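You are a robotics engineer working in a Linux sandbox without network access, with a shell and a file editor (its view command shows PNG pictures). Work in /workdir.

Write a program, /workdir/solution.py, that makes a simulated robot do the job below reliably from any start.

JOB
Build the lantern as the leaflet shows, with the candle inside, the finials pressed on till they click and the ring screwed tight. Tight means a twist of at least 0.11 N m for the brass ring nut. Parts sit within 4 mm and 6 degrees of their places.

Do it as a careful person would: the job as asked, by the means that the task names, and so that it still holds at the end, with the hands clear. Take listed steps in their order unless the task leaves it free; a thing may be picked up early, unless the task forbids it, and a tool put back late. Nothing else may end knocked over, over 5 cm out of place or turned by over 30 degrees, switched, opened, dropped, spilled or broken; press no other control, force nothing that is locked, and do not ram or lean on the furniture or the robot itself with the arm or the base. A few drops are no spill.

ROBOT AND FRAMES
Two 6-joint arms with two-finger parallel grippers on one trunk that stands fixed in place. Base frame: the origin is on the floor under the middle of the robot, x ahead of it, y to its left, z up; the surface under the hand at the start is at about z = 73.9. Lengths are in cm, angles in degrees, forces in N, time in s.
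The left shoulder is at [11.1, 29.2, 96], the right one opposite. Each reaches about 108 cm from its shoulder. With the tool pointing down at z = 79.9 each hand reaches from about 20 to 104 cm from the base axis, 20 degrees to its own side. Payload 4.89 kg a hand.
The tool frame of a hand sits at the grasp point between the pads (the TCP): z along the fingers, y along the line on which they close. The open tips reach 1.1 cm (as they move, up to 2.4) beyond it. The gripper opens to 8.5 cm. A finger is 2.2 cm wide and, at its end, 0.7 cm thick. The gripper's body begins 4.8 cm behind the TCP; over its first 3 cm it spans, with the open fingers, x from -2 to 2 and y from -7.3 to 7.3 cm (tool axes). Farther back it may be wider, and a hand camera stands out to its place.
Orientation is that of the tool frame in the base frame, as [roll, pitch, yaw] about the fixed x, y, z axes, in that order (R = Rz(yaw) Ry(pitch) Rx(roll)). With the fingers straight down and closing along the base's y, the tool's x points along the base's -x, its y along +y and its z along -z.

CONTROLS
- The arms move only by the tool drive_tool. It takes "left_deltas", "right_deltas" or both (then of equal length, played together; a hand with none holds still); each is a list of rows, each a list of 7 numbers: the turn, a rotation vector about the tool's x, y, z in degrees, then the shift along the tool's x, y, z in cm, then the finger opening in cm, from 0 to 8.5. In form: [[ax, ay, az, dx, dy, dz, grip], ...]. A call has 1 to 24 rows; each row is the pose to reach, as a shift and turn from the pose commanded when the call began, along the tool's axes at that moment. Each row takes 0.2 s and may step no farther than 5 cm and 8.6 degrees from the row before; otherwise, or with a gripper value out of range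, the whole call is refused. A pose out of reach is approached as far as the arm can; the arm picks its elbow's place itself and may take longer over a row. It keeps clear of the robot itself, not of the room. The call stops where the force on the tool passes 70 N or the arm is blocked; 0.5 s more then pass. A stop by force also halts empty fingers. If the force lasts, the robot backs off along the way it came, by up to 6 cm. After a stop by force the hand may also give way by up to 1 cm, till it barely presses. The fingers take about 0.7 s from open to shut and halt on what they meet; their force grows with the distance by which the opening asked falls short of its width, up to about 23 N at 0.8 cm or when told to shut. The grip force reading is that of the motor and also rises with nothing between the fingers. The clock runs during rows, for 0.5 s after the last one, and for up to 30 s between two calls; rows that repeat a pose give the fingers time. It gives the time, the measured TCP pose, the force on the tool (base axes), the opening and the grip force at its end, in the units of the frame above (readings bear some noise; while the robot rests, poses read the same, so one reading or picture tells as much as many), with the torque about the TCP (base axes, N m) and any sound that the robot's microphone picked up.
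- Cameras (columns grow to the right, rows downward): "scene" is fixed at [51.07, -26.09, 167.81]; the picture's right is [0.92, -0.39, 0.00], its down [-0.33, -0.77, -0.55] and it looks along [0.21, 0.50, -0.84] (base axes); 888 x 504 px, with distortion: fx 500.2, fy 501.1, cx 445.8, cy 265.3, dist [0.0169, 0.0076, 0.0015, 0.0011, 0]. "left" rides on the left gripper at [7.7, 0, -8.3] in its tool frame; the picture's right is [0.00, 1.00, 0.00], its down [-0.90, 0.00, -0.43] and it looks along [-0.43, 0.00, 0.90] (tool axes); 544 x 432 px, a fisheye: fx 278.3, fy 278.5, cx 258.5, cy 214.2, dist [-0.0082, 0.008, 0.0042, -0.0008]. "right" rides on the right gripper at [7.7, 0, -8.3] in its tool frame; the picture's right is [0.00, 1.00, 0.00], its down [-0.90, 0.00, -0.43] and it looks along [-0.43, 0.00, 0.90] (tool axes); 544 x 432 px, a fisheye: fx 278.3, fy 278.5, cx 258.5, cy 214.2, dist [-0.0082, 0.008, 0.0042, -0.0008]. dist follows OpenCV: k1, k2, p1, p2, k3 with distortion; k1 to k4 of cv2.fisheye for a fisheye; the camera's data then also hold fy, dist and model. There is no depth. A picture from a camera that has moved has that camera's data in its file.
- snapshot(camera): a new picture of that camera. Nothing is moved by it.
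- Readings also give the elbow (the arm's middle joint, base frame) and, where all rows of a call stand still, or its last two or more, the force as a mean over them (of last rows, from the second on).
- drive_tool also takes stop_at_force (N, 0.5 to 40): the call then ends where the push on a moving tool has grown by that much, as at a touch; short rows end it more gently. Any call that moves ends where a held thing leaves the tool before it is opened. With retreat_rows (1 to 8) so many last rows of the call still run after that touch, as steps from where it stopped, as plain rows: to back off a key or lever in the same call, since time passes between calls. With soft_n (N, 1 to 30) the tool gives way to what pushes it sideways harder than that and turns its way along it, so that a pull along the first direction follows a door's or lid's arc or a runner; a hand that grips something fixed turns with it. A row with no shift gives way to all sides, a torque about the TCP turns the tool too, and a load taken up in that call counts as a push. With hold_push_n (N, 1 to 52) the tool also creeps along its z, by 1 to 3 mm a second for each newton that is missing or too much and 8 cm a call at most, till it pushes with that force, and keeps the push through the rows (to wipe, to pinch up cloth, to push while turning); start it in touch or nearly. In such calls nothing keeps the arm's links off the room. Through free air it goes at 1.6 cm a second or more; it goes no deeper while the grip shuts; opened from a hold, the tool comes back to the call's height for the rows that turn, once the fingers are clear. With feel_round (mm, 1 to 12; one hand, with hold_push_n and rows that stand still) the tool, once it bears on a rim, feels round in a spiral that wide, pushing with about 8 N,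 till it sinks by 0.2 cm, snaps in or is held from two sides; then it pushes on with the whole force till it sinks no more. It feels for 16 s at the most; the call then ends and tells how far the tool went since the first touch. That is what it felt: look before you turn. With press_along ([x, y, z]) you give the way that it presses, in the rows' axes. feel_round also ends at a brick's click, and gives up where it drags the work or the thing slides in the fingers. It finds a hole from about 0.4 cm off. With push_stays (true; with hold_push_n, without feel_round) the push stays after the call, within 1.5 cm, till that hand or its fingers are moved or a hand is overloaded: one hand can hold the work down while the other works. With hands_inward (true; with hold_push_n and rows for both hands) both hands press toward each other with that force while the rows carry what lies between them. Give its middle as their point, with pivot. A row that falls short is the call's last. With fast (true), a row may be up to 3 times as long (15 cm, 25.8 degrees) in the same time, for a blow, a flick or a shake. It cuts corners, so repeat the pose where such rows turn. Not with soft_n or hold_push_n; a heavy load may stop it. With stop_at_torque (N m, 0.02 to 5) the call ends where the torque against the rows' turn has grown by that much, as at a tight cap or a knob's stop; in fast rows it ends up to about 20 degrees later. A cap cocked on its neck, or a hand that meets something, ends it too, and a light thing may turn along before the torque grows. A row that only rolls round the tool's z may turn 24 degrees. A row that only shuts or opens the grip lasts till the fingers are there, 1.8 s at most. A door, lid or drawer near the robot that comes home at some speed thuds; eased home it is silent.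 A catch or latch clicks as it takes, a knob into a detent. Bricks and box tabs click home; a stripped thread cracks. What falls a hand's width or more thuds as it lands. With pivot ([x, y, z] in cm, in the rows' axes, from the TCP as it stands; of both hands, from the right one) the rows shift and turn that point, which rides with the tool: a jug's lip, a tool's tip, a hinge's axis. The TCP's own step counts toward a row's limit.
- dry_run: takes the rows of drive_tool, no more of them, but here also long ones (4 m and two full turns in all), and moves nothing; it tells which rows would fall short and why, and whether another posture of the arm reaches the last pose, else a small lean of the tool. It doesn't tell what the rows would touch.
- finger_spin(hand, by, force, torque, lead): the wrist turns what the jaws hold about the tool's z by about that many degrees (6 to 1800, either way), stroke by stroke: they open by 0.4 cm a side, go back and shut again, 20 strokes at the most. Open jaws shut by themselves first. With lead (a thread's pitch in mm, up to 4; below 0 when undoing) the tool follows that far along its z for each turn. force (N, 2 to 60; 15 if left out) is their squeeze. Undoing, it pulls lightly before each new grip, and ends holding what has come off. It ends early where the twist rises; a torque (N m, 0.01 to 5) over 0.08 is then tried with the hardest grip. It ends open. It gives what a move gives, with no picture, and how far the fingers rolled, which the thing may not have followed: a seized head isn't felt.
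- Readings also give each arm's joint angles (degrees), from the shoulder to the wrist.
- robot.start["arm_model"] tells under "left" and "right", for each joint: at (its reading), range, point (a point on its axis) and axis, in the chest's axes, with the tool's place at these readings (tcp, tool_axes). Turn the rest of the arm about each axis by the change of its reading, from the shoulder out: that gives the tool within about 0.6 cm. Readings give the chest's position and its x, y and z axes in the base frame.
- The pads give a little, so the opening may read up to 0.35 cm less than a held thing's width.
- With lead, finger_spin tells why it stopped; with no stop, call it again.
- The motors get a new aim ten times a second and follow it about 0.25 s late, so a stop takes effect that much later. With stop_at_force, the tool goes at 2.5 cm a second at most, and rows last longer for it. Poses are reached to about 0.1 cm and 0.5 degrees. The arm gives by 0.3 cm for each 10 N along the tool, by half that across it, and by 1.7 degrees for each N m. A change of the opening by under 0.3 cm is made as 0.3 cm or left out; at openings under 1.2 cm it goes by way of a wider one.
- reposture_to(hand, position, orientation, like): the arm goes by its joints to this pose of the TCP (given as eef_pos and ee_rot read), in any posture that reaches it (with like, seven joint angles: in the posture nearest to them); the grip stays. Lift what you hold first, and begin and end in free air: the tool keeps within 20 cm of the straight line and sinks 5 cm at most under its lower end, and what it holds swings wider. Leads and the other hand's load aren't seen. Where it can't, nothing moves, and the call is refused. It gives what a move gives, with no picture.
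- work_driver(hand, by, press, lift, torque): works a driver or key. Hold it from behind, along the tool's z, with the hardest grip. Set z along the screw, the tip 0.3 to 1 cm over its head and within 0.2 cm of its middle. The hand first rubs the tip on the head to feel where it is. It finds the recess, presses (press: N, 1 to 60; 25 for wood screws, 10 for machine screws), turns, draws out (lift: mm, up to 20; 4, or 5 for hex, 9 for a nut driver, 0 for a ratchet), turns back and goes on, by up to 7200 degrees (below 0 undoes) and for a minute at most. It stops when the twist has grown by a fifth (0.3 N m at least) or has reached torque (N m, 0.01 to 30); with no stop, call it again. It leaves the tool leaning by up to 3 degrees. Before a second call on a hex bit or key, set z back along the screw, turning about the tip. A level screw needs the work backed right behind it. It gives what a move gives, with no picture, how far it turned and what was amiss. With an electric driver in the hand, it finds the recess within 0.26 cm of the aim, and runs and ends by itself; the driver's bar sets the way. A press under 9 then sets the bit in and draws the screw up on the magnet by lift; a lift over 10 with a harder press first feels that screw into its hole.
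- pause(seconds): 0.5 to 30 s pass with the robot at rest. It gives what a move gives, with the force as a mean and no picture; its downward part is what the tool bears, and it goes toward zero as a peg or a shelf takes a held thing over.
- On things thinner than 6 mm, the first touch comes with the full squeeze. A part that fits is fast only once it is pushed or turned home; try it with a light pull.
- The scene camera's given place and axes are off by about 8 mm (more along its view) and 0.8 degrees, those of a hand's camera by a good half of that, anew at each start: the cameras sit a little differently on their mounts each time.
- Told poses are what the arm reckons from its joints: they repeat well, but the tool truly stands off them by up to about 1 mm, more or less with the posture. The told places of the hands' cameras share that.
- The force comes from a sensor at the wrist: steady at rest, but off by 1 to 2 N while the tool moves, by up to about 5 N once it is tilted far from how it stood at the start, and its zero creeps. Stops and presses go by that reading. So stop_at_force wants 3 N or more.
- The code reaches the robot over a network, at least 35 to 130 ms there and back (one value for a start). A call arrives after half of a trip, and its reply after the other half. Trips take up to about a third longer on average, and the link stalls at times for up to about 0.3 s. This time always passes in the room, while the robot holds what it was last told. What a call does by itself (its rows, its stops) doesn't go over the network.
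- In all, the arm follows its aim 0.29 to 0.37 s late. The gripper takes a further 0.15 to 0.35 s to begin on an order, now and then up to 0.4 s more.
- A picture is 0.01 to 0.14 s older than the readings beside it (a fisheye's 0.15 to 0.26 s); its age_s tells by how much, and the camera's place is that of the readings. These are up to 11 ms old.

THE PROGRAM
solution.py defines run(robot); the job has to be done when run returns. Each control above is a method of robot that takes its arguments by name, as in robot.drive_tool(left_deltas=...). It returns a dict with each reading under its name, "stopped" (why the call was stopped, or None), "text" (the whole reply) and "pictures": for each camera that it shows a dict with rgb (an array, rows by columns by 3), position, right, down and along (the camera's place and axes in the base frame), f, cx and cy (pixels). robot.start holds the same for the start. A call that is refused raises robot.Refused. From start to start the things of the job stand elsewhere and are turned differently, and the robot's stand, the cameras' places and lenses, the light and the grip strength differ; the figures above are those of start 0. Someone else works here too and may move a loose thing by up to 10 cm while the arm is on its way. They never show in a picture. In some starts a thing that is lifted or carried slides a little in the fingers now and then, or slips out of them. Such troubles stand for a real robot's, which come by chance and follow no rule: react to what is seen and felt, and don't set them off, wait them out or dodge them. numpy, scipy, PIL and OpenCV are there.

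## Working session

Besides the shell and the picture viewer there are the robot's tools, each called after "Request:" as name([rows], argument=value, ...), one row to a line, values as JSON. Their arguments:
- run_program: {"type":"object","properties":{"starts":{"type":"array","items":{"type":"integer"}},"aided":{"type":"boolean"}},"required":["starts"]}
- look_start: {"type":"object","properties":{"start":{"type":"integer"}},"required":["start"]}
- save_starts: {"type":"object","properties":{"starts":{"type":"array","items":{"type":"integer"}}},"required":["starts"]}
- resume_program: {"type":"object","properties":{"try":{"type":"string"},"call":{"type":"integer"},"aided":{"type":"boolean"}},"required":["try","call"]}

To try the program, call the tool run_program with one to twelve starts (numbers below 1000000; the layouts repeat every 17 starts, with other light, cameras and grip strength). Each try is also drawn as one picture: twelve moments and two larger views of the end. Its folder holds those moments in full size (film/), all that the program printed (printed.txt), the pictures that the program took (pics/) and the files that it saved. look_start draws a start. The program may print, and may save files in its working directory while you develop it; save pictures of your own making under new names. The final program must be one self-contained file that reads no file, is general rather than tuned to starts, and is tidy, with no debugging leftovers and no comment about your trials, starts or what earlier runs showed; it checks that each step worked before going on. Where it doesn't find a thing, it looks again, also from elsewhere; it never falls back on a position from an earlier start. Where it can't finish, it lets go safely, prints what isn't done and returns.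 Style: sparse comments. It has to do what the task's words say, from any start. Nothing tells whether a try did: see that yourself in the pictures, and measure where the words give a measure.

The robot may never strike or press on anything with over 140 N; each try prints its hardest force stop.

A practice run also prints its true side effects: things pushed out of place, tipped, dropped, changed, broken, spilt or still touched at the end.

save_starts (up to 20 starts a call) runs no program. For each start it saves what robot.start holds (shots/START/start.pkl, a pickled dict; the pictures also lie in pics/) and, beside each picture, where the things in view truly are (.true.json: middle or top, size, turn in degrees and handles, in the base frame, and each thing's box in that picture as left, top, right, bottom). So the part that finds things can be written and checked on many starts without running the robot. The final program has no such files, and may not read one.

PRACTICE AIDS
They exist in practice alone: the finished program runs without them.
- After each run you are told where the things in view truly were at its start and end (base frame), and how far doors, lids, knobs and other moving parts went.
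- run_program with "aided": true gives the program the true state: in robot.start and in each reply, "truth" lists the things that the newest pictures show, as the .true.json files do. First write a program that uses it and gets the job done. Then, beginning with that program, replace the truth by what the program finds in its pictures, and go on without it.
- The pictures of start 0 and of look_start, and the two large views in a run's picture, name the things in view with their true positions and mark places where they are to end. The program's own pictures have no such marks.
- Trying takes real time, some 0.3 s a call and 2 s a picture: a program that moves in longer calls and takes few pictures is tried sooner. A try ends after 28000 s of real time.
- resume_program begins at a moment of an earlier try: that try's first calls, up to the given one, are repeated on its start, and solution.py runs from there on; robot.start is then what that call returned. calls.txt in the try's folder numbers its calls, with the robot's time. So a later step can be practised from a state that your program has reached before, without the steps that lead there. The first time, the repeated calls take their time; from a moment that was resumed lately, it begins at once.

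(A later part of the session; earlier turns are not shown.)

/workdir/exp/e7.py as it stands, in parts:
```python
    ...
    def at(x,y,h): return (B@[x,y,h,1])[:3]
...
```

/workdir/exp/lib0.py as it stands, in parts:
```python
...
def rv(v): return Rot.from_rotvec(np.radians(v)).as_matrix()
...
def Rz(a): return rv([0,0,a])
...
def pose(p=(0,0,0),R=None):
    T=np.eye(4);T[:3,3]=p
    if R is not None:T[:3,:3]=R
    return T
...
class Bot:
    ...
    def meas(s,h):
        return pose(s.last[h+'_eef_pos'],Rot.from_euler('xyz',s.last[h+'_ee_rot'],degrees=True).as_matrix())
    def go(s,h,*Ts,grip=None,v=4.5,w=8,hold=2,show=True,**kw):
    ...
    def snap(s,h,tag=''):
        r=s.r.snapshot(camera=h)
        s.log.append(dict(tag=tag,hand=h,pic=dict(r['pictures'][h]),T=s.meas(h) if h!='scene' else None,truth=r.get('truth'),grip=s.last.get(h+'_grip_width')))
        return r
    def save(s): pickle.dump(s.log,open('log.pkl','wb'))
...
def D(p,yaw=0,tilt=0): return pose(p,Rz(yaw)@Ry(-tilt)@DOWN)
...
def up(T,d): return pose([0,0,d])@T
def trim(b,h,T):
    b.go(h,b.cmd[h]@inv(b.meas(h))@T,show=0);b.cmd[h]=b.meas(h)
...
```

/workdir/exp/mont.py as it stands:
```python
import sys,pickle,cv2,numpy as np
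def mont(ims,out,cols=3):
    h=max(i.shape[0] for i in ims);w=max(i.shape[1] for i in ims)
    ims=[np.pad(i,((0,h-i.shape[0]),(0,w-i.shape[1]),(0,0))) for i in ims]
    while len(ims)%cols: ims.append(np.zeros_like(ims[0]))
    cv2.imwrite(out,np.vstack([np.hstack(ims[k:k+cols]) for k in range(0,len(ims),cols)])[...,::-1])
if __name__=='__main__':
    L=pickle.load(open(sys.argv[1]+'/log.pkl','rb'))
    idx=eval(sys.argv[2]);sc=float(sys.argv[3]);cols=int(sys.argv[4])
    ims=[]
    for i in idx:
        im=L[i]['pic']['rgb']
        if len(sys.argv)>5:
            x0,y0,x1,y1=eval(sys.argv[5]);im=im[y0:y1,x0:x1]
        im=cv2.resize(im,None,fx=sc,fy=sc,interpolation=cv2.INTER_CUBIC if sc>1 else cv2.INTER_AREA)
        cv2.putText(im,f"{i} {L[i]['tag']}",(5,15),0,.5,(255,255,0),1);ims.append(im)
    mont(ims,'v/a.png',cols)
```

View /workdir/v/a.png

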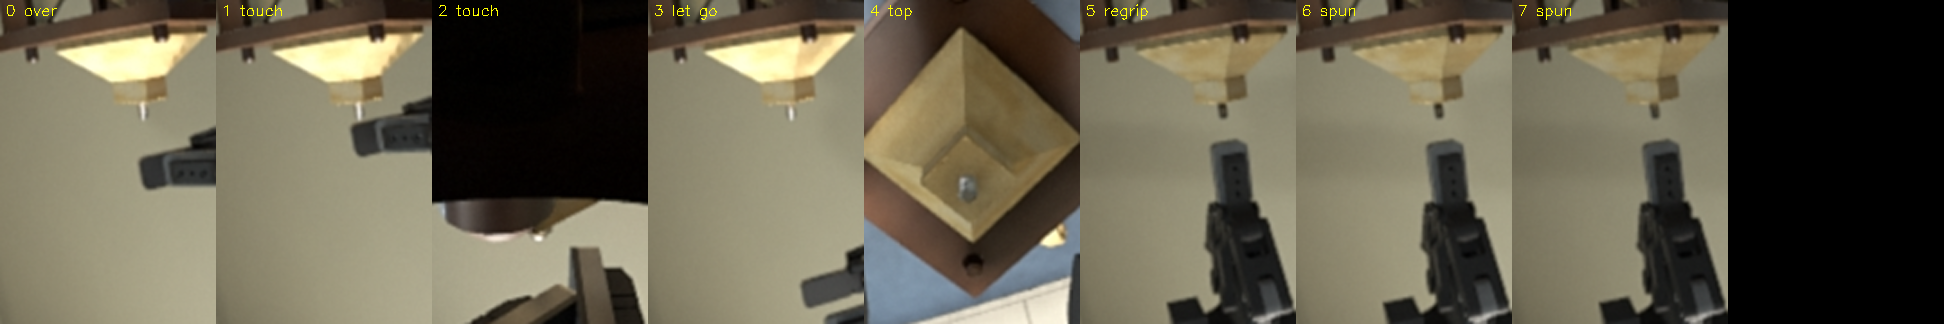

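```bash
cd /workdir && ls . exp src runs && cat exp/lib0.py && echo ------- && cat exp/e7.py && cat exp/p.sh
```

```text
.:
exp
pics
runs
shots
solution.py
src
start0
v

exp:
e1.py
e2.py
e3.py
e4.py
e5.py
e6.py
e7.py
lib0.py
m1.py
m2.py
m3.py
m4.py
m5.py
mont.py
mt8.pkl
p.sh
v0.py

runs:
002_start8
003_start8
004_start8
005_start8
006_start8
007_start8
008_start8
009_start8
010_start8
011_start8
012_start8
013_start8

src:
a_geometry.py
import numpy as np, cv2, pickle, time
from scipy.spatial.transform import Rotation as Rot
np.set_printoptions(precision=2,suppress=True,linewidth=200)
def rv(v): return Rot.from_rotvec(np.radians(v)).as_matrix()
def vr(R): return np.degrees(Rot.from_matrix(R).as_rotvec())
def Rz(a): return rv([0,0,a])
def Ry(a): return rv([0,a,0])
def Rx(a): return rv([a,0,0])
DOWN=np.diag([-1.,1,-1])
def pose(p=(0,0,0),R=None):
    T=np.eye(4);T[:3,3]=p
    if R is not None:T[:3,:3]=R
    return T
inv=np.linalg.inv
class Bot:
    def __init__(s,robot):
        s.r=robot;s.last=robot.start;s.cmd={h:s.meas(h) for h in('left','right')}
        s.grip={h:min(8.5,s.last[h+'_grip_width']) for h in s.cmd};s.log=[]
        for h in s.cmd:
            if s.last[h+'_grip_force']>5: s.grip[h]=0
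    def meas(s,h):
        return pose(s.last[h+'_eef_pos'],Rot.from_euler('xyz',s.last[h+'_ee_rot'],degrees=True).as_matrix())
    def go(s,h,*Ts,grip=None,v=4.5,w=8,hold=2,show=True,**kw):
        if grip is not None:s.grip[h]=grip
        P=[];A=s.cmd[h]
        for B in Ts:
            d=B[:3,3]-A[:3,3];r=vr(A[:3,:3].T@B[:3,:3])
            n=int(max(1,np.ceil(np.linalg.norm(d)/v),np.ceil(np.linalg.norm(r)/w)))
            P+=[pose(A[:3,3]+d*k/n,A[:3,:3]@rv(r*k/n)) for k in range(1,n+1)];A=B
        P+=[A]*hold
        for i in range(0,len(P),24):
            rows=[]
            for T in P[i:i+24]:
                D=inv(s.cmd[h])@T;rows.append([*map(float,vr(D[:3,:3])),*map(float,D[:3,3]),float(s.grip[h])])
            s.last=s.r.drive_tool(**{h+'_deltas':rows},**kw)
            s.cmd[h]=T
            if s.last['stopped'] or any('out of reach' in k for k in s.last):
                print('STOPPED',str(s.last['stopped']).replace("the commanded pose now lies on the row's line, as far along as the tool got",'').replace('the force on the tool changed by as much as was asked','force'));s.cmd[h]=s.meas(h);break
        if 'hold_push_n' in kw or 'soft_n' in kw: s.cmd[h]=s.meas(h)
        if show:s.show(h)
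        return s.last
    def show(s,h):
        M=s.meas(h)
        print('t',s.last['time_s'],h,M[:3,3],'err',M[:3,3]-s.cmd[h][:3,3],vr(M[:3,:3]@s.cmd[h][:3,:3].T),'F',s.last[h+'_wrist_force'],'g',s.last[h+'_grip_width'],s.last[h+'_grip_force'],[ (k,v) for k,v in s.last.items() if k not in s.r.start and k not in('truth',) and 'joints allow' not in k and 'mean force' not in k and 'stopped in' not in k] or '')
    def snap(s,h,tag=''):
        r=s.r.snapshot(camera=h)
        s.log.append(dict(tag=tag,hand=h,pic=dict(r['pictures'][h]),T=s.meas(h) if h!='scene' else None,truth=r.get('truth'),grip=s.last.get(h+'_grip_width')))
        return r
    def save(s): pickle.dump(s.log,open('log.pkl','wb'))
CAM=np.array([7.7,0,-8.3]);AL=np.array([-.43,0,.903])
def view(p,d,yaw=0,tilt=0,off=8):
    R=Rz(yaw)@Ry(-tilt)@DOWN
    a=Ry(off)@AL
    return pose(np.array(p)-R@(CAM+d*a),R)

def D(p,yaw=0,tilt=0): return pose(p,Rz(yaw)@Ry(-tilt)@DOWN)
def back(T,d): return T@pose([0,0,-d])
def up(T,d): return pose([0,0,d])@T
def trim(b,h,T):
    b.go(h,b.cmd[h]@inv(b.meas(h))@T,show=0);b.cmd[h]=b.meas(h)
def put(b,h,T,depth,opening):
    b.go(h,up(T,depth+1.1),show=0);trim(b,h,up(T,depth+1))
    b.go(h,up(T,-.3),v=.3,stop_at_force=5);print('left over',b.meas(h)[2,3]-T[2,3])
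    if b.meas(h)[2,3]-T[2,3]>1.0:
        b.go(h,b.cmd[h],hold_push_n=8,feel_round=4)
        b.go(h,up(b.cmd[h],T[2,3]-b.cmd[h][2,3]-.3),v=.3,stop_at_force=5);print('left over',b.meas(h)[2,3]-T[2,3])
    b.go(h,b.cmd[h],grip=opening,show=0)
-------
def run(robot):
    b=Bot(robot);l,r='left','right';z=74.54
    B=pose([76.72,6.05,z],Rz(-67.55))
    def at(x,y,h): return (B@[x,y,h,1])[:3]
    RG=pose([68.28,38.44,75.68],rv([100.4,9.6,6.8]));c=(RG@[0,0,2.9,1])[:3];yaw=np.degrees(np.arctan2(RG[1,2],RG[0,2]))
    off=pose([0.3,0,-2.02]);G=D([c[0],c[1],z+.56],yaw,-8)@off
    G=D([72.62,-34.73,z+3.7+2.4],-21)
    b.go(r,up(G,4),grip=4.5,show=0);b.go(r,G,v=1.5,show=0);b.go(r,G,grip=0,show=0);T=D(at(0,0,13.9+6.1),22.45);b.go(r,up(G,22),up(T,8),show=0);put(b,r,T,.7,5);b.go(r,up(T,8),grip=8.5,show=0)
    b.go(r,view(at(0,0,20),24,65,60),show=0)
    b.go(l,up(G,24),up(G,3),grip=5,show=0);trim(b,l,up(G,3));b.go(l,G,v=.5,show=0);b.go(l,G,grip=0);b.go(l,up(G,3),v=1,show=0)
    T=D(at(0,0,19+2.9),-25,93)@off
    b.go(l,up(G,30),up(T,14));b.go(l,up(T,2),v=2);trim(b,l,up(T,2));b.snap(r,'over')
    b.go(l,up(T,-.2),v=.15,stop_at_force=4);print('left',b.meas(l)[2,3]-T[2,3]);b.snap(r,'touch');b.snap(l,'touch')
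    b.go(l,b.cmd[l],grip=5,show=0);b.go(l,up(b.cmd[l],12),show=0);b.snap(r,'let go')
    P=D(at(0,0,19+.7+2.9+1.2),-25)
    b.go(l,up(P,8),up(P,3),show=0);b.snap(l,'top');b.go(l,P,v=1,show=0);b.go(l,P,grip=0);b.snap(r,'regrip')
    for k in range(2):
        b.last=robot.finger_spin(hand=l,by=1800,force=25,torque=0.15,lead=1.0);b.cmd[l]=b.meas(l);b.show(l);print(b.last['stopped'],b.last['left_torque'],b.last['left_ee_rot']);b.snap(r,'spun')
    b.save();print(' '*3000)
d=$(ls -d /workdir/runs/*|tail -1); sed 's/err \[[^]]*\] \[[^]]*\]//' $d/printed.txt | grep -v 'hand): force'| grep -v '^ *$' | cut -c1-${1:-260}; echo $d; tail -1 $d/calls.txt | cut -c1-200
```

```bash
cd /workdir && cat src/a_geometry.py && echo ------- && cat exp/v0.py
```

```text
"""Builds the keyhole lantern. Lengths are in cm, angles in degrees, poses are 4x4 matrices."""
import functools
import itertools

import cv2
import numpy as np
from scipy import ndimage
from scipy.spatial import ConvexHull
from scipy.spatial.transform import Rotation

HANDS = ("left", "right")
UP = np.array([0.0, 0.0, 1.0])
DOWN = np.diag([-1.0, 1.0, -1.0, 1.0])


class Failed(Exception):
    """A step did not work."""


# ---------------------------------------------------------------- geometry

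def norm(v):
    return np.linalg.norm(v, axis=-1)


def unit(v):
    v = np.asarray(v, float)
    return v / np.maximum(norm(v), 1e-9)[..., None]


def shift(x=0.0, y=0.0, z=0.0):
    T = np.eye(4)
    T[:3, 3] = x, y, z
    return T


def turn(x=0.0, y=0.0, z=0.0):
    T = np.eye(4)
    T[:3, :3] = cv2.Rodrigues(np.radians([x, y, z]))[0]
    return T


def turn_of(T):
    return Rotation.from_matrix(T[:3, :3]).as_rotvec(degrees=True)


def inv(T):
    out = np.eye(4)
    out[:3, :3] = T[:3, :3].T
    out[:3, 3] = -T[:3, 3] @ T[:3, :3]
    return out


def apply(T, points):
    return np.asarray(points, float) @ T[:3, :3].T + T[:3, 3]


def placed(T, position):
    out = T.copy()
    out[:3, 3] = position
    return out


def bearing(v):
    return np.degrees(np.arctan2(v[1], v[0]))


def angle(a, b):
    return np.degrees(np.arccos(np.clip(unit(a) @ unit(b), -1, 1)))


def wrap(a, period=360.0):
    return (a + period / 2) % period - period / 2


def gap(A, B):
    """Distance and angle between two poses."""
    cosine = (np.sum(A[:3, :3] * B[:3, :3]) - 1) / 2
    return norm(A[:3, 3] - B[:3, 3]), np.degrees(np.arccos(np.clip(cosine, -1, 1)))


def between(A, B, step, swing):
    """Poses on the straight way from A (left out) to B."""
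    move, spin = B[:3, 3] - A[:3, 3], turn_of(inv(A) @ B)
    n = int(np.ceil(max(norm(move) / step, norm(spin) / swing, 1)))
    return [placed(A @ turn(*spin * k / n), A[:3, 3] + move * k / n) for k in range(1, n + 1)]


def block(x, y, z):
    """Corners of a box; each side is a (low, high) pair or a half width."""
    return np.array(list(itertools.product(*[s if np.ndim(s) else (-s, s) for s in (x, y, z)])), float)


def lathe(*profile, sides=32):
    a = np.arange(sides) * 2 * np.pi / sides
    return np.vstack([np.c_[r * np.cos(a), r * np.sin(a), np.full(sides, z)] for r, z in profile])


def slab(outline, half):
    """A plate in the x-z plane from the right half of its outline."""
    return np.array([(s * x, y, z) for x, z in outline for s in (-1, 1) for y in (-half, half)], float)


class Convex:
    def __init__(self, corners):
        self.hull = ConvexHull(corners)
        self.corners = self.hull.points[self.hull.vertices]
        first = np.unique(self.hull.equations.round(4) + 0.0, axis=0, return_index=True)[1]
        self.normals, self.offsets = self.hull.equations[first, :3], self.hull.equations[first, 3]
        self.low, self.high = self.corners.min(0), self.corners.max(0)
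        self.centre, self.radius = (self.low + self.high) / 2, norm(self.high - self.low) / 2

    def distance(self, points):
        return (points @ self.normals.T + self.offsets).max(-1)

    def crossing(self, eye, rays):
        """The stretch (0 to 1) of each ray that lies inside."""
        rate = rays @ self.normals.T + 1e-12
        t = -(self.normals @ eye + self.offsets) / rate
        return np.where(rate < 0, t, 0).max(1, initial=0), np.where(rate > 0, t, 1).min(1, initial=1)

    def edges(self):
        hull = self.hull
        for i, (face, others) in enumerate(zip(hull.simplices, hull.neighbors)):
            for k, j in enumerate(others):
                m, n = hull.equations[i, :3], hull.equations[j, :3]
                if i < j and m @ n < 0.99999:
                    yield hull.points[face[k - 1]], hull.points[face[k - 2]], m, n


class Shape:
    """Convex solids less convex cuts."""

    def __init__(self, solids, cuts=()):
        self.solids, self.cuts = [Convex(c) for c in solids], [Convex(c) for c in cuts]
        self.corners = np.vstack([s.corners for s in self.solids])
        low, high = self.corners.min(0), self.corners.max(0)
        self.centre, self.radius = (low + high) / 2, norm(high - low) / 2

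    def distance(self, points):
        d = np.min([s.distance(points) for s in self.solids], axis=0)
        return np.max([d] + [-c.distance(points) for c in self.cuts], axis=0)

    def hides(self, eye, points):
        rays = points - eye
        length, hidden = norm(rays), np.zeros(len(points), bool)
        for solid in self.solids:
            along = np.clip(rays @ (solid.centre - eye) / length ** 2, 0, 1)
            near = np.flatnonzero(~hidden & (norm(eye + rays * along[:, None] - solid.centre) < solid.radius))
            if len(near):
                enter, leave = solid.crossing(eye, rays[near])
                inside = leave - enter
                for cut in self.cuts:
                    a, b = cut.crossing(eye, rays[near])
                    inside -= np.maximum(np.minimum(b, leave) - np.maximum(a, enter), 0)
                hidden[near] = inside * length[near] > 0.04
        return hidden

    def edge_samples(self):
        rows = []
        for piece in self.solids + self.cuts:
            for a, b, m, n in piece.edges():
                length = norm(b - a)
                count = int(np.ceil(length / np.clip(length / 12, 0.15, 0.4)))
                rows += [(a + (b - a) * (k + 0.5) / count, (b - a) / count, m, n) for k in range(count)]
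        points, steps, m, n = map(np.array, zip(*rows))
        a = (np.arange(36)[:, None, None] + 0.37) * np.pi / 18
        around = points + 0.02 * (np.cos(a) * m + np.sin(a) * np.cross(unit(steps), m))
        filled = np.mean([self.distance(ring) < 0 for ring in around], axis=0)
        sharp = (m * n).sum(1) < 0.82
        keep = (filled > 0.1) & (filled < 0.9) & np.where(sharp, abs(filled - 0.5) > 0.09, filled < 0.55)
        return points[keep], steps[keep], m[keep], n[keep], sharp[keep]

    def outline(self, eye):
        """Points and steps along the creases and contours that show from the eye."""
        points, steps, m, n, sharp = self.edge_samples
        rays = points - eye
        use = np.flatnonzero(sharp | ((rays * m).sum(1) * (rays * n).sum(1) < 0))
        use = use[~self.hides(eye, points[use])]
        return points[use], steps[use]
-------
exec(open('/workdir/src/a_geometry.py').read())
import pickle,sys
sys.path.insert(0,'/workdir/exp')
from mont import mont
np.set_printoptions(precision=3,suppress=True,linewidth=200)
class Var:
    def __init__(s,pose,shape=None): s.pose=pose;s.shape=shape
class View:
    def __init__(s,e,mount):
        p=e['pic'];s.p=p;s.rgb=p['rgb'];s.img=cv2.GaussianBlur(((p['rgb']/255.)**2.2).astype(np.float32),(0,0),0.6);s.mount=mount;s.tool=e['T'];s.grip=e['grip']
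        T=np.eye(4);u,_,v=np.linalg.svd(np.c_[p['right'],p['down'],p['along']]);T[:3,:3]=u@v;T[:3,3]=p['position'];s.told=T
    @property
    def cam(s): return s.told@s.mount.pose
    def project(s,X):
        c=apply(inv(s.cam),X);p=s.p;k=p['dist']
        if p['model']=='fisheye':
            r=np.maximum(norm(c[...,:2]),1e-9);t=np.arctan2(r,c[...,2]);t2=t*t
            d=c[...,:2]*(t*(1+t2*(k[0]+t2*(k[1]+t2*(k[2]+t2*k[3]))))/r)[...,None]
        else:
            x,y=c[...,0]/c[...,2],c[...,1]/c[...,2];r2=x*x+y*y;g=1+r2*(k[0]+r2*(k[1]+r2*k[4]))
            d=np.stack([x*g+2*k[2]*x*y+k[3]*(r2+2*x*x),y*g+k[2]*(r2+2*y*y)+2*k[3]*x*y],-1)
        return d*[p['f'],p['fy']]+[p['cx']+OFF,p['cy']+OFF]
OFF=0
def samp(img,uv): 
    return cv2.remap(img,uv[...,0].astype(np.float32),uv[...,1].astype(np.float32),cv2.INTER_CUBIC,borderMode=cv2.BORDER_REPLICATE)
def visible(v,b,others=()):
    eye=v.cam[:3,3]
    x,st=b.shape.outline(apply(inv(b.pose),eye));X=apply(b.pose,x)
    ok=np.ones(len(x),bool)
    for o in others:
        if o is not b: ok&=~o.shape.hides(apply(inv(o.pose),eye),apply(inv(o.pose),X))
    uv=v.project(X);h,w=v.rgb.shape[:2]
    ok&=(uv>6).all(1)&(uv<[w-6,h-6]).all(1)
    if v.p['model']=='fisheye' and v.grip>8: ok&=~((uv[:,1]>255)&(abs(uv[:,0]-258)>95))&(uv[:,1]<390)
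    return x[ok],st[ok]
def measure(v,b,R,others=()):
    x,st=visible(v,b,others)
    if len(x)<5: return None
    uv=v.project(apply(b.pose,x));t=v.project(apply(b.pose,x+st*.01))-uv;L=norm(t)*100;t=unit(t);n=t[:,::-1]*[1,-1]
    s=np.arange(-R-1,R+1.01,.5)
    pr=samp(v.img,uv[:,None]+n[:,None]*s[:,None])
    g=norm(pr[:,2:]-pr[:,:-2])*116/(pr.max(2).mean(1)[:,None]+.003)**.545;s=s[1:-1]
    if getattr(b,'round',0):
        c=np.log((pr[...,0]+.004)/(pr[...,2]+.004)).clip(-1,1.0);g=abs(c[:,2:]-c[:,:-2])*70
    pk=(g[:,1:-1]>=g[:,2:])&(g[:,1:-1]>g[:,:-2])&(g[:,1:-1]>6)
    sc=pk*np.sqrt(g[:,1:-1])*np.exp(-(s[1:-1]/R)**2);k=sc.argmax(1)+1;i=np.arange(len(x))
    a,c,d=g[i,k-1],g[i,k],g[i,k+1];off=s[k]+.25*(a-d)/np.minimum(a-2*c+d,-1e-6)
    ok=sc.max(1)>0
    w=np.minimum(L,3)/3*np.minimum(c/25,1)**2
    return x[ok],n[ok],(uv+n*off[:,None])[ok],w[ok],st[ok]
def bundle(pairs,free,make=None,par=None,keys=(),Rs=(10,7,5,3,3,2,2),others=(),quiet=False):
    """free: {var: sigma6}; make(par)->None sets shapes"""
    from scipy.spatial import cKDTree
    vs=list(free);N=6*len(vs)+len(keys)
    for R in Rs:
        if make: make(par)
        obs=[(v,b,measure(v,b,R,others)) for v,b in pairs];obs=[o for o in obs if o[2] is not None]
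        disp=[]
        for k in keys if R<=5 else ():
            make({**par,k:par[k]+.01});dd=[]
            for v,b,(x,n,tg,w,st) in obs:
                P,S=b.shape.edge_samples[:2];_,j=cKDTree(P).query(x,6)
                U=unit(S[j]);d=P[j]-x[:,None];d-=U*(d*U).sum(-1)[...,None]
                c=norm(d)+(1-abs((U*unit(st)[:,None]).sum(-1)))*3;jj=c.argmin(1);d=d[np.arange(len(x)),jj];d[c.min(1)>.04]=0
                dd.append(d/.01)
            disp.append(dd)
        if make and disp: make(par)
        J=[];r=[];W=[]
        for oi,(v,b,(x,n,tg,w,st)) in enumerate(obs):
            X=apply(b.pose,x);uv=v.project(X)
            g=np.stack([((v.project(X+e*1e-3)-uv)*n).sum(1)*1e3 for e in np.eye(3)],1)
            j=np.zeros((len(x),N))
            for var,A,sg in((b,b.pose,1),(v.mount,v.cam,-1)):
                if var in free:
                    i=vs.index(var)*6;j[:,i:i+3]=sg*g@A[:3,:3];j[:,i+3:i+6]=sg*np.radians(np.cross(X-A[:3,3],g)@A[:3,:3])
            for k,dd in enumerate(disp): j[:,6*len(vs)+k]=((dd[oi]@b.pose[:3,:3].T)*g).sum(1)
            J.append(j);r.append(((tg-uv)*n).sum(1));W.append(w)
        per=[np.median(abs(a)) for a in r]
        J=np.vstack(J);r=np.hstack(r);W=np.hstack(W)
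        pri=np.diag(1/np.r_[np.hstack([free[a] for a in vs]),[.2]*len(keys)]**2);d=np.zeros(N)
        for it in range(8):
            w=W/(1+((r-J@d)/(R/5))**2)**2;H=J.T@(J*w[:,None])+pri;d=np.linalg.solve(H,J.T@(w*r))
        for i,a in enumerate(vs): a.pose=a.pose@shift(*d[6*i:6*i+3])@turn(*d[6*i+3:6*i+6])
        for i,k in enumerate(keys): par[k]+=d[6*len(vs)+i]
    if make: make(par)
    sd=np.sqrt(np.diag(np.linalg.inv(H)))
    if not quiet: print('res',np.round(per,2)[:14],{k:f'{par[k]:.3f}~{sd[6*len(vs)+i]:.3f}' for i,k in enumerate(keys)})
def draw(v,bs,size=480,others=(),pad=12):
    U=[v.project(apply(b.pose,visible(v,b,others)[0])) for b in bs];U=np.vstack(U)
    if not len(U): return np.zeros((size,size,3),np.uint8)
    c=(U.min(0)+U.max(0))/2;k=size/((U.max(0)-U.min(0)).max()+2*pad)
    M=np.array([[k,0,size/2-k*c[0]],[0,k,size/2-k*c[1]]]);im=cv2.warpAffine(v.rgb,M,(size,size),flags=cv2.INTER_CUBIC)
    im=(255*(im/255.)**.75).astype(np.uint8)
    for u in U@M[:,:2].T+M[:,2]: cv2.circle(im,tuple(np.round(u*16).astype(int)),14,(0,255,0),-1,cv2.LINE_AA,4)
    return im
def show(T): return f'{T[:3,3]} {turn_of(T)}'
def truepose(t):
    R=turn(z=t['yaw'])@turn(y=t['tilt']);return placed(R,t['centre'])@shift(z=-t['size'][2]/2)
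Q=[(1,1),(-1,1),(-1,-1),(1,-1)]
```

```bash
cd /workdir && python3 - <<'E'
s=open('exp/e7.py').read()
s=s.replace("""    G=D([72.62,-34.73,z+3.7+2.4],-21)
    b.go(r,up(G,4),grip=4.5,show=0);b.go(r,G,v=1.5,show=0);b.go(r,G,grip=0,show=0);T=D(at(0,0,13.9+6.1),22.45);b.go(r,up(G,22),""","""    H=D([72.62,-34.73,z+3.7+2.4],-21)
    b.go(r,up(H,24),up(H,4),grip=4.5,show=0);b.go(r,H,v=1.5,show=0);b.go(r,H,grip=0,show=0);T=D(at(0,0,13.9+6.1),22.45);b.go(r,up(H,22),""")
open('exp/e7.py','w').write(s)
E
cat exp/lib0.py exp/e7.py > solution.py; cat exp/e7.py; cat exp/mont.py
```

```text
def run(robot):
    b=Bot(robot);l,r='left','right';z=74.54
    B=pose([76.72,6.05,z],Rz(-67.55))
    def at(x,y,h): return (B@[x,y,h,1])[:3]
    RG=pose([68.28,38.44,75.68],rv([100.4,9.6,6.8]));c=(RG@[0,0,2.9,1])[:3];yaw=np.degrees(np.arctan2(RG[1,2],RG[0,2]))
    off=pose([0.3,0,-2.02]);G=D([c[0],c[1],z+.56],yaw,-8)@off
    H=D([72.62,-34.73,z+3.7+2.4],-21)
    b.go(r,up(H,24),up(H,4),grip=4.5,show=0);b.go(r,H,v=1.5,show=0);b.go(r,H,grip=0,show=0);T=D(at(0,0,13.9+6.1),22.45);b.go(r,up(H,22),up(T,8),show=0);put(b,r,T,.7,5);b.go(r,up(T,8),grip=8.5,show=0)
    b.go(r,view(at(0,0,20),24,65,60),show=0)
    b.go(l,up(G,24),up(G,3),grip=5,show=0);trim(b,l,up(G,3));b.go(l,G,v=.5,show=0);b.go(l,G,grip=0);b.go(l,up(G,3),v=1,show=0)
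    T=D(at(0,0,19+2.9),-25,93)@off
    b.go(l,up(G,30),up(T,14));b.go(l,up(T,2),v=2);trim(b,l,up(T,2));b.snap(r,'over')
    b.go(l,up(T,-.2),v=.15,stop_at_force=4);print('left',b.meas(l)[2,3]-T[2,3]);b.snap(r,'touch');b.snap(l,'touch')
    b.go(l,b.cmd[l],grip=5,show=0);b.go(l,up(b.cmd[l],12),show=0);b.snap(r,'let go')
    P=D(at(0,0,19+.7+2.9+1.2),-25)
    b.go(l,up(P,8),up(P,3),show=0);b.snap(l,'top');b.go(l,P,v=1,show=0);b.go(l,P,grip=0);b.snap(r,'regrip')
    for k in range(2):
        b.last=robot.finger_spin(hand=l,by=1800,force=25,torque=0.15,lead=1.0);b.cmd[l]=b.meas(l);b.show(l);print(b.last['stopped'],b.last['left_torque'],b.last['left_ee_rot']);b.snap(r,'spun')
    b.save();print(' '*3000)
import sys,pickle,cv2,numpy as np
def mont(ims,out,cols=3):
    h=max(i.shape[0] for i in ims);w=max(i.shape[1] for i in ims)
    ims=[np.pad(i,((0,h-i.shape[0]),(0,w-i.shape[1]),(0,0))) for i in ims]
    while len(ims)%cols: ims.append(np.zeros_like(ims[0]))
    cv2.imwrite(out,np.vstack([np.hstack(ims[k:k+cols]) for k in range(0,len(ims),cols)])[...,::-1])
if __name__=='__main__':
    L=pickle.load(open(sys.argv[1]+'/log.pkl','rb'))
    idx=eval(sys.argv[2]);sc=float(sys.argv[3]);cols=int(sys.argv[4])
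    ims=[]
    for i in idx:
        im=L[i]['pic']['rgb']
        if len(sys.argv)>5:
            x0,y0,x1,y1=eval(sys.argv[5]);im=im[y0:y1,x0:x1]
        im=cv2.resize(im,None,fx=sc,fy=sc,interpolation=cv2.INTER_CUBIC if sc>1 else cv2.INTER_AREA)
        cv2.putText(im,f"{i} {L[i]['tag']}",(5,15),0,.5,(255,255,0),1);ims.append(im)
    mont(ims,'v/a.png',cols)
```

Request:
resume_program(try="007_start8", call=116, aided=true)

```text
start 8: the program ran to its end; ended at 423 s after 34 calls; force stops 0; side effects: la ring is still touched; picture: runs/014_start8/film.png
truly, at the start (base frame, cm): lantern base middle [76.7, 6.0, 75.7], turned -67.0 degrees; grooved post middle [90.9, 38.8, 82.2], turned -96.0 degrees; lantern panel middle [87.5, -17.3, 80.6], turned -11.0 degrees; grooved post middle [90.3, 33.3, 82.2], turned 84.0 degrees; lantern panel middle [86.6, -21.8, 80.6], turned -11.0 degrees; grooved post middle [89.7, 27.7, 82.2], turned -6.0 degrees; lantern panel middle [85.7, -26.3, 80.6], turned -11.0 degrees; grooved post middle [89.2, 22.1, 82.2], turned 174.0 degrees; lantern panel middle [84.9, -30.8, 80.6], turned -11.0 degrees; battery candle middle [63.7, 21.6, 77.3], turned 60.0 degrees; top frame middle [73.6, -12.9, 75.0], turned 88.0 degrees; lantern roof middle [72.6, -34.7, 77.6], turned 69.0 degrees; pointed finial middle [64.1, 30.2, 75.4], turned 162.0 degrees; pointed finial middle [76.1, 29.3, 75.4], turned 16.0 degrees; pointed finial middle [76.7, 38.2, 75.4], turned 45.0 degrees; pointed finial middle [91.1, 6.2, 75.4], turned -62.0 degrees
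truly, at the end (base frame, cm): lantern base middle [76.7, 6.1, 75.7], turned -79.0 degrees; grooved post middle [71.6, 9.6, 82.8], turned -79.0 degrees; lantern panel middle [77.4, 1.7, 82.4], turned 10.0 degrees; grooved post middle [81.8, 2.5, 82.8], turned 101.0 degrees; lantern panel middle [75.9, 10.4, 82.4], turned 10.0 degrees; grooved post middle [73.1, 1.0, 82.8], turned 11.0 degrees; lantern panel middle [85.7, -26.3, 80.6], turned -11.0 degrees; grooved post middle [80.2, 11.2, 82.8], turned -169.0 degrees; lantern panel middle [72.3, 5.4, 82.4], turned 99.0 degrees; top frame middle [76.7, 6.1, 88.7], turned 99.0 degrees; lantern roof middle [76.7, 6.1, 91.4], turned 97.0 degrees; pointed finial middle [64.1, 30.2, 75.4], turned 162.0 degrees; pointed finial middle [76.1, 29.3, 75.4], turned 16.0 degrees; pointed finial middle [76.7, 38.2, 75.4], turned 45.0 degrees; pointed finial middle [91.1, 6.2, 75.4], turned -62.0 degrees; brass ring nut middle [76.7, 6.1, 95.7], turned 78.0 degrees
```

```bash
cd /workdir && sh exp/p.sh 600; python3 exp/mont.py runs/014_start8 "range(8)" 0.9 4
```

```text
t 246.0 right [76.7   6.04 94.49]  F [0.4, -1.0, 0.7] g 2.4 39.3 
left over -0.05000000000001137
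t 262.6 left [68.79 35.65 77.18]  F [0.3, 0.3, 1.3] g 3.37 38.5 
t 269.4 left [ 75.16   6.91 110.04]  F [0.0, 2.1, -0.8] g 3.37 38.7 
t 271.7 left [75.07  6.93 98.02]  F [-0.2, 2.1, 0.2] g 3.37 39.1 
t 276.0 left [74.85  6.88 96.91]  F [0.5, 1.6, 0.7] g 3.37 39.1 
left 0.8753074920371233
t 287.1 left [76.7   6.03 98.38]  F [-1.2, -0.2, 3.0] g 3.25 38.9 
t 355.8 left [76.68  5.99 98.48]  F [-0.6, 0.2, -0.2] g 4.85 0.0 [('fingers rolled', 1040.0), ('strokes', 7)]
None [-0.04, -0.09, 0.0] [179.9, 0.0, 14.5]
t 423.1 left [76.66  6.09 98.08]  F [-0.4, -0.2, -0.4] g 0.53 36.9 [('fingers rolled', 664.0), ('strokes', 5)]
the grip shut on nothing [0.01, 0.02, 0.05] [179.4, 0.5, 78.3]
/workdir/runs/014_start8
150 423.2 s snapshot
```

View /workdir/v/a.png

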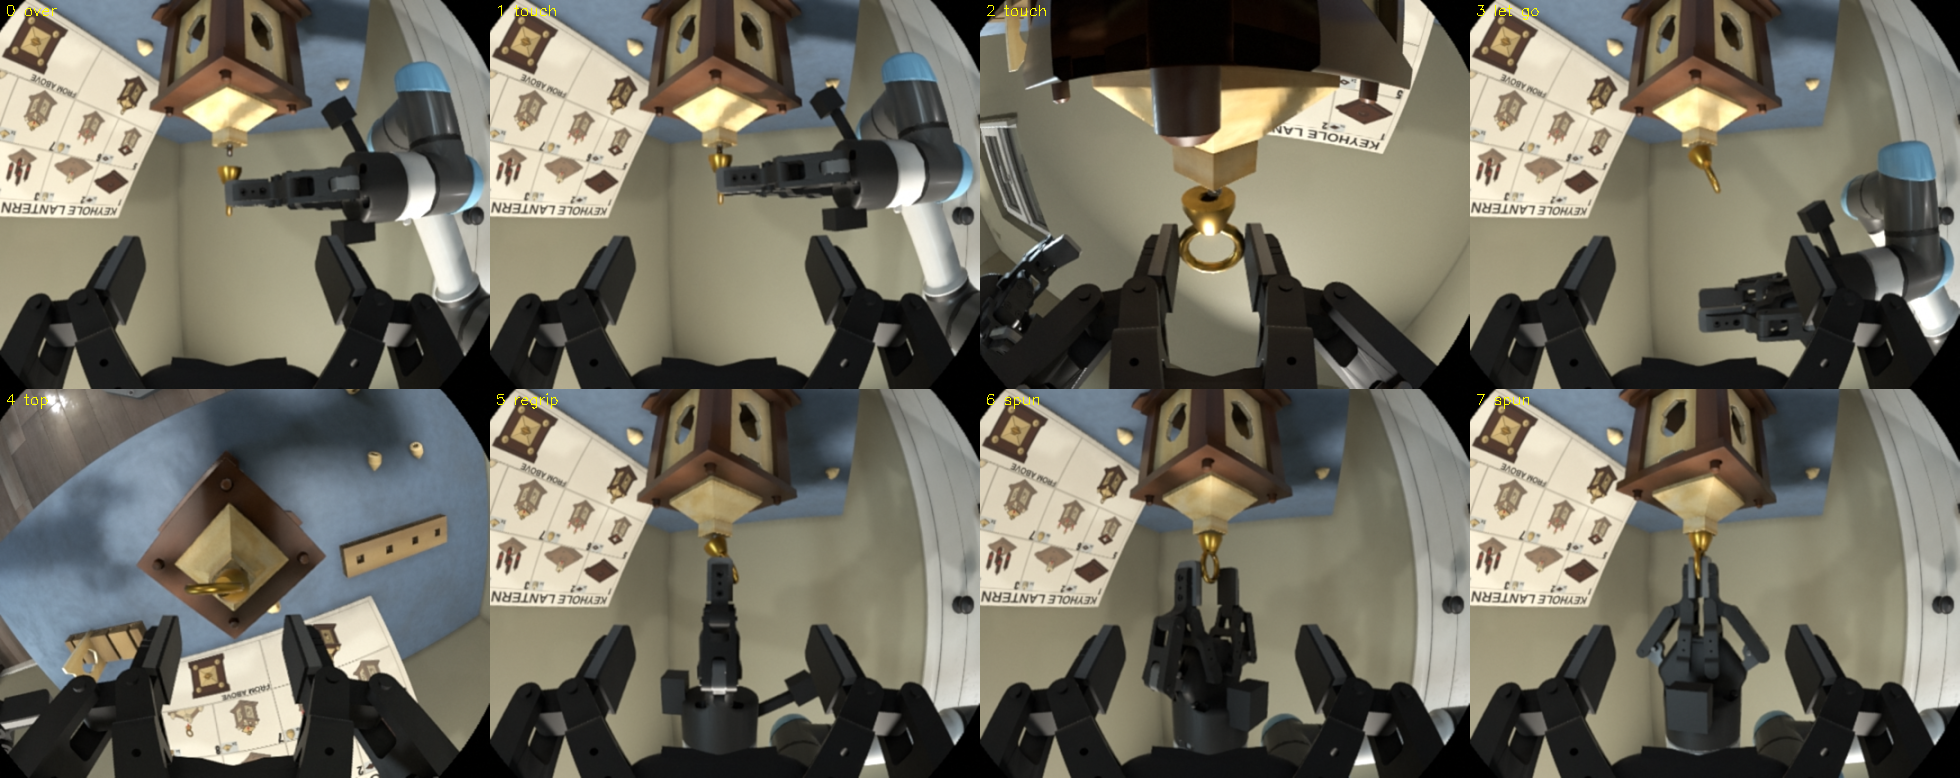

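```bash
cd /workdir && sed -n 116,130p runs/014_start8/calls.txt | cut -c1-120; cat > exp/e8.py <<'E'
def run(robot):
    b=Bot(robot);l,r='left','right';z=74.54
    B=pose([76.72,6.05,z],Rz(-67.55))
    def at(x,y,h): return (B@[x,y,h,1])[:3]
    RG=pose([68.28,38.44,75.68],rv([100.4,9.6,6.8]));c=(RG@[0,0,2.9,1])[:3];yaw=np.degrees(np.arctan2(RG[1,2],RG[0,2]))+180
    off=pose([-0.76,0,-2.0]);G=D([c[0],c[1],z+.56],yaw,36)@off
    b.go(l,up(G,24),up(G,3),grip=5,show=0);trim(b,l,up(G,3));b.go(l,G,v=.5,show=0);b.go(l,G,grip=0);b.go(l,up(G,4),v=1,show=0)
    T=D([c[0],c[1]+4,z+2.9],yaw,36-100.8)@off
    b.go(l,up(T,2),v=2);trim(b,l,up(T,1))
    b.go(l,up(T,-.2),v=.15,stop_at_force=4);print('left',b.meas(l)[2,3]-T[2,3]);b.snap(l,'touch')
    b.go(l,b.cmd[l],grip=5,show=0);b.go(l,up(b.cmd[l],10),show=0)
    P=D([c[0],c[1]+4,z+2.0+2.4],yaw-90)
    b.go(l,up(P,8),up(P,4),grip=3,show=0);trim(b,l,up(P,3.5));b.snap(l,'top');b.go(l,P,v=1,show=0);b.go(l,P,grip=0);b.go(l,up(P,24));b.snap(l,'held')
    T=D(at(0,0,19+4.4),80)
    b.go(l,up(T,5),up(T,1.6),show=0);trim(b,l,up(T,1.5));b.go(l,up(T,0),v=.15,stop_at_force=4);b.snap(r,'touch')
    def rep(): print('   h',round(b.meas(l)[2,3]-T[2,3],3),b.last['left_ee_rot'],b.last['left_torque'],b.last['left_joint angles'][-1])
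    rep()
    for k in range(14):
        A=b.cmd[l]
        b.go(l,A@pose(R=Rz(90)),A@pose(R=Rz(180)),w=15,hold=0,hold_push_n=6,stop_at_torque=0.06);rep()
        if k%3==0:b.snap(r,'turn')
        if b.last['stopped']:break
        zz=b.meas(l)[2,3]-T[2,3]
        b.go(l,b.cmd[l],grip=5,show=0)
        b.go(l,up(T,zz)@pose(R=Rz(90)),up(T,zz),w=8,show=0,hold=1);b.go(l,b.cmd[l],grip=0,hold=0)
    for k in range(10):
        b.go(l,b.cmd[l]@pose(R=Rz(4)),w=2,hold=3,hold_push_n=15);rep()
        if abs(b.last['left_torque'][2])>.3:break
    b.snap(r,'tight')
    b.go(l,b.cmd[l],grip=5);rep();b.go(l,up(b.cmd[l],8))
    b.save();print(' '*3000)
E
cat exp/lib0.py exp/e8.py > solution.py
```

```text
116 230.5 s drive_tool
117 233.3 s drive_tool
118 235.0 s drive_tool
119 236.9 s drive_tool
120 241.0 s drive_tool
121 242.5 s drive_tool
122 243.8 s drive_tool
123 246.0 s drive_tool
124 248.1 s drive_tool
125 249.6 s drive_tool
126 252.7 s drive_tool
127 257.0 s drive_tool
128 258.2 s drive_tool
129 260.7 s drive_tool
130 262.6 s drive_tool
```

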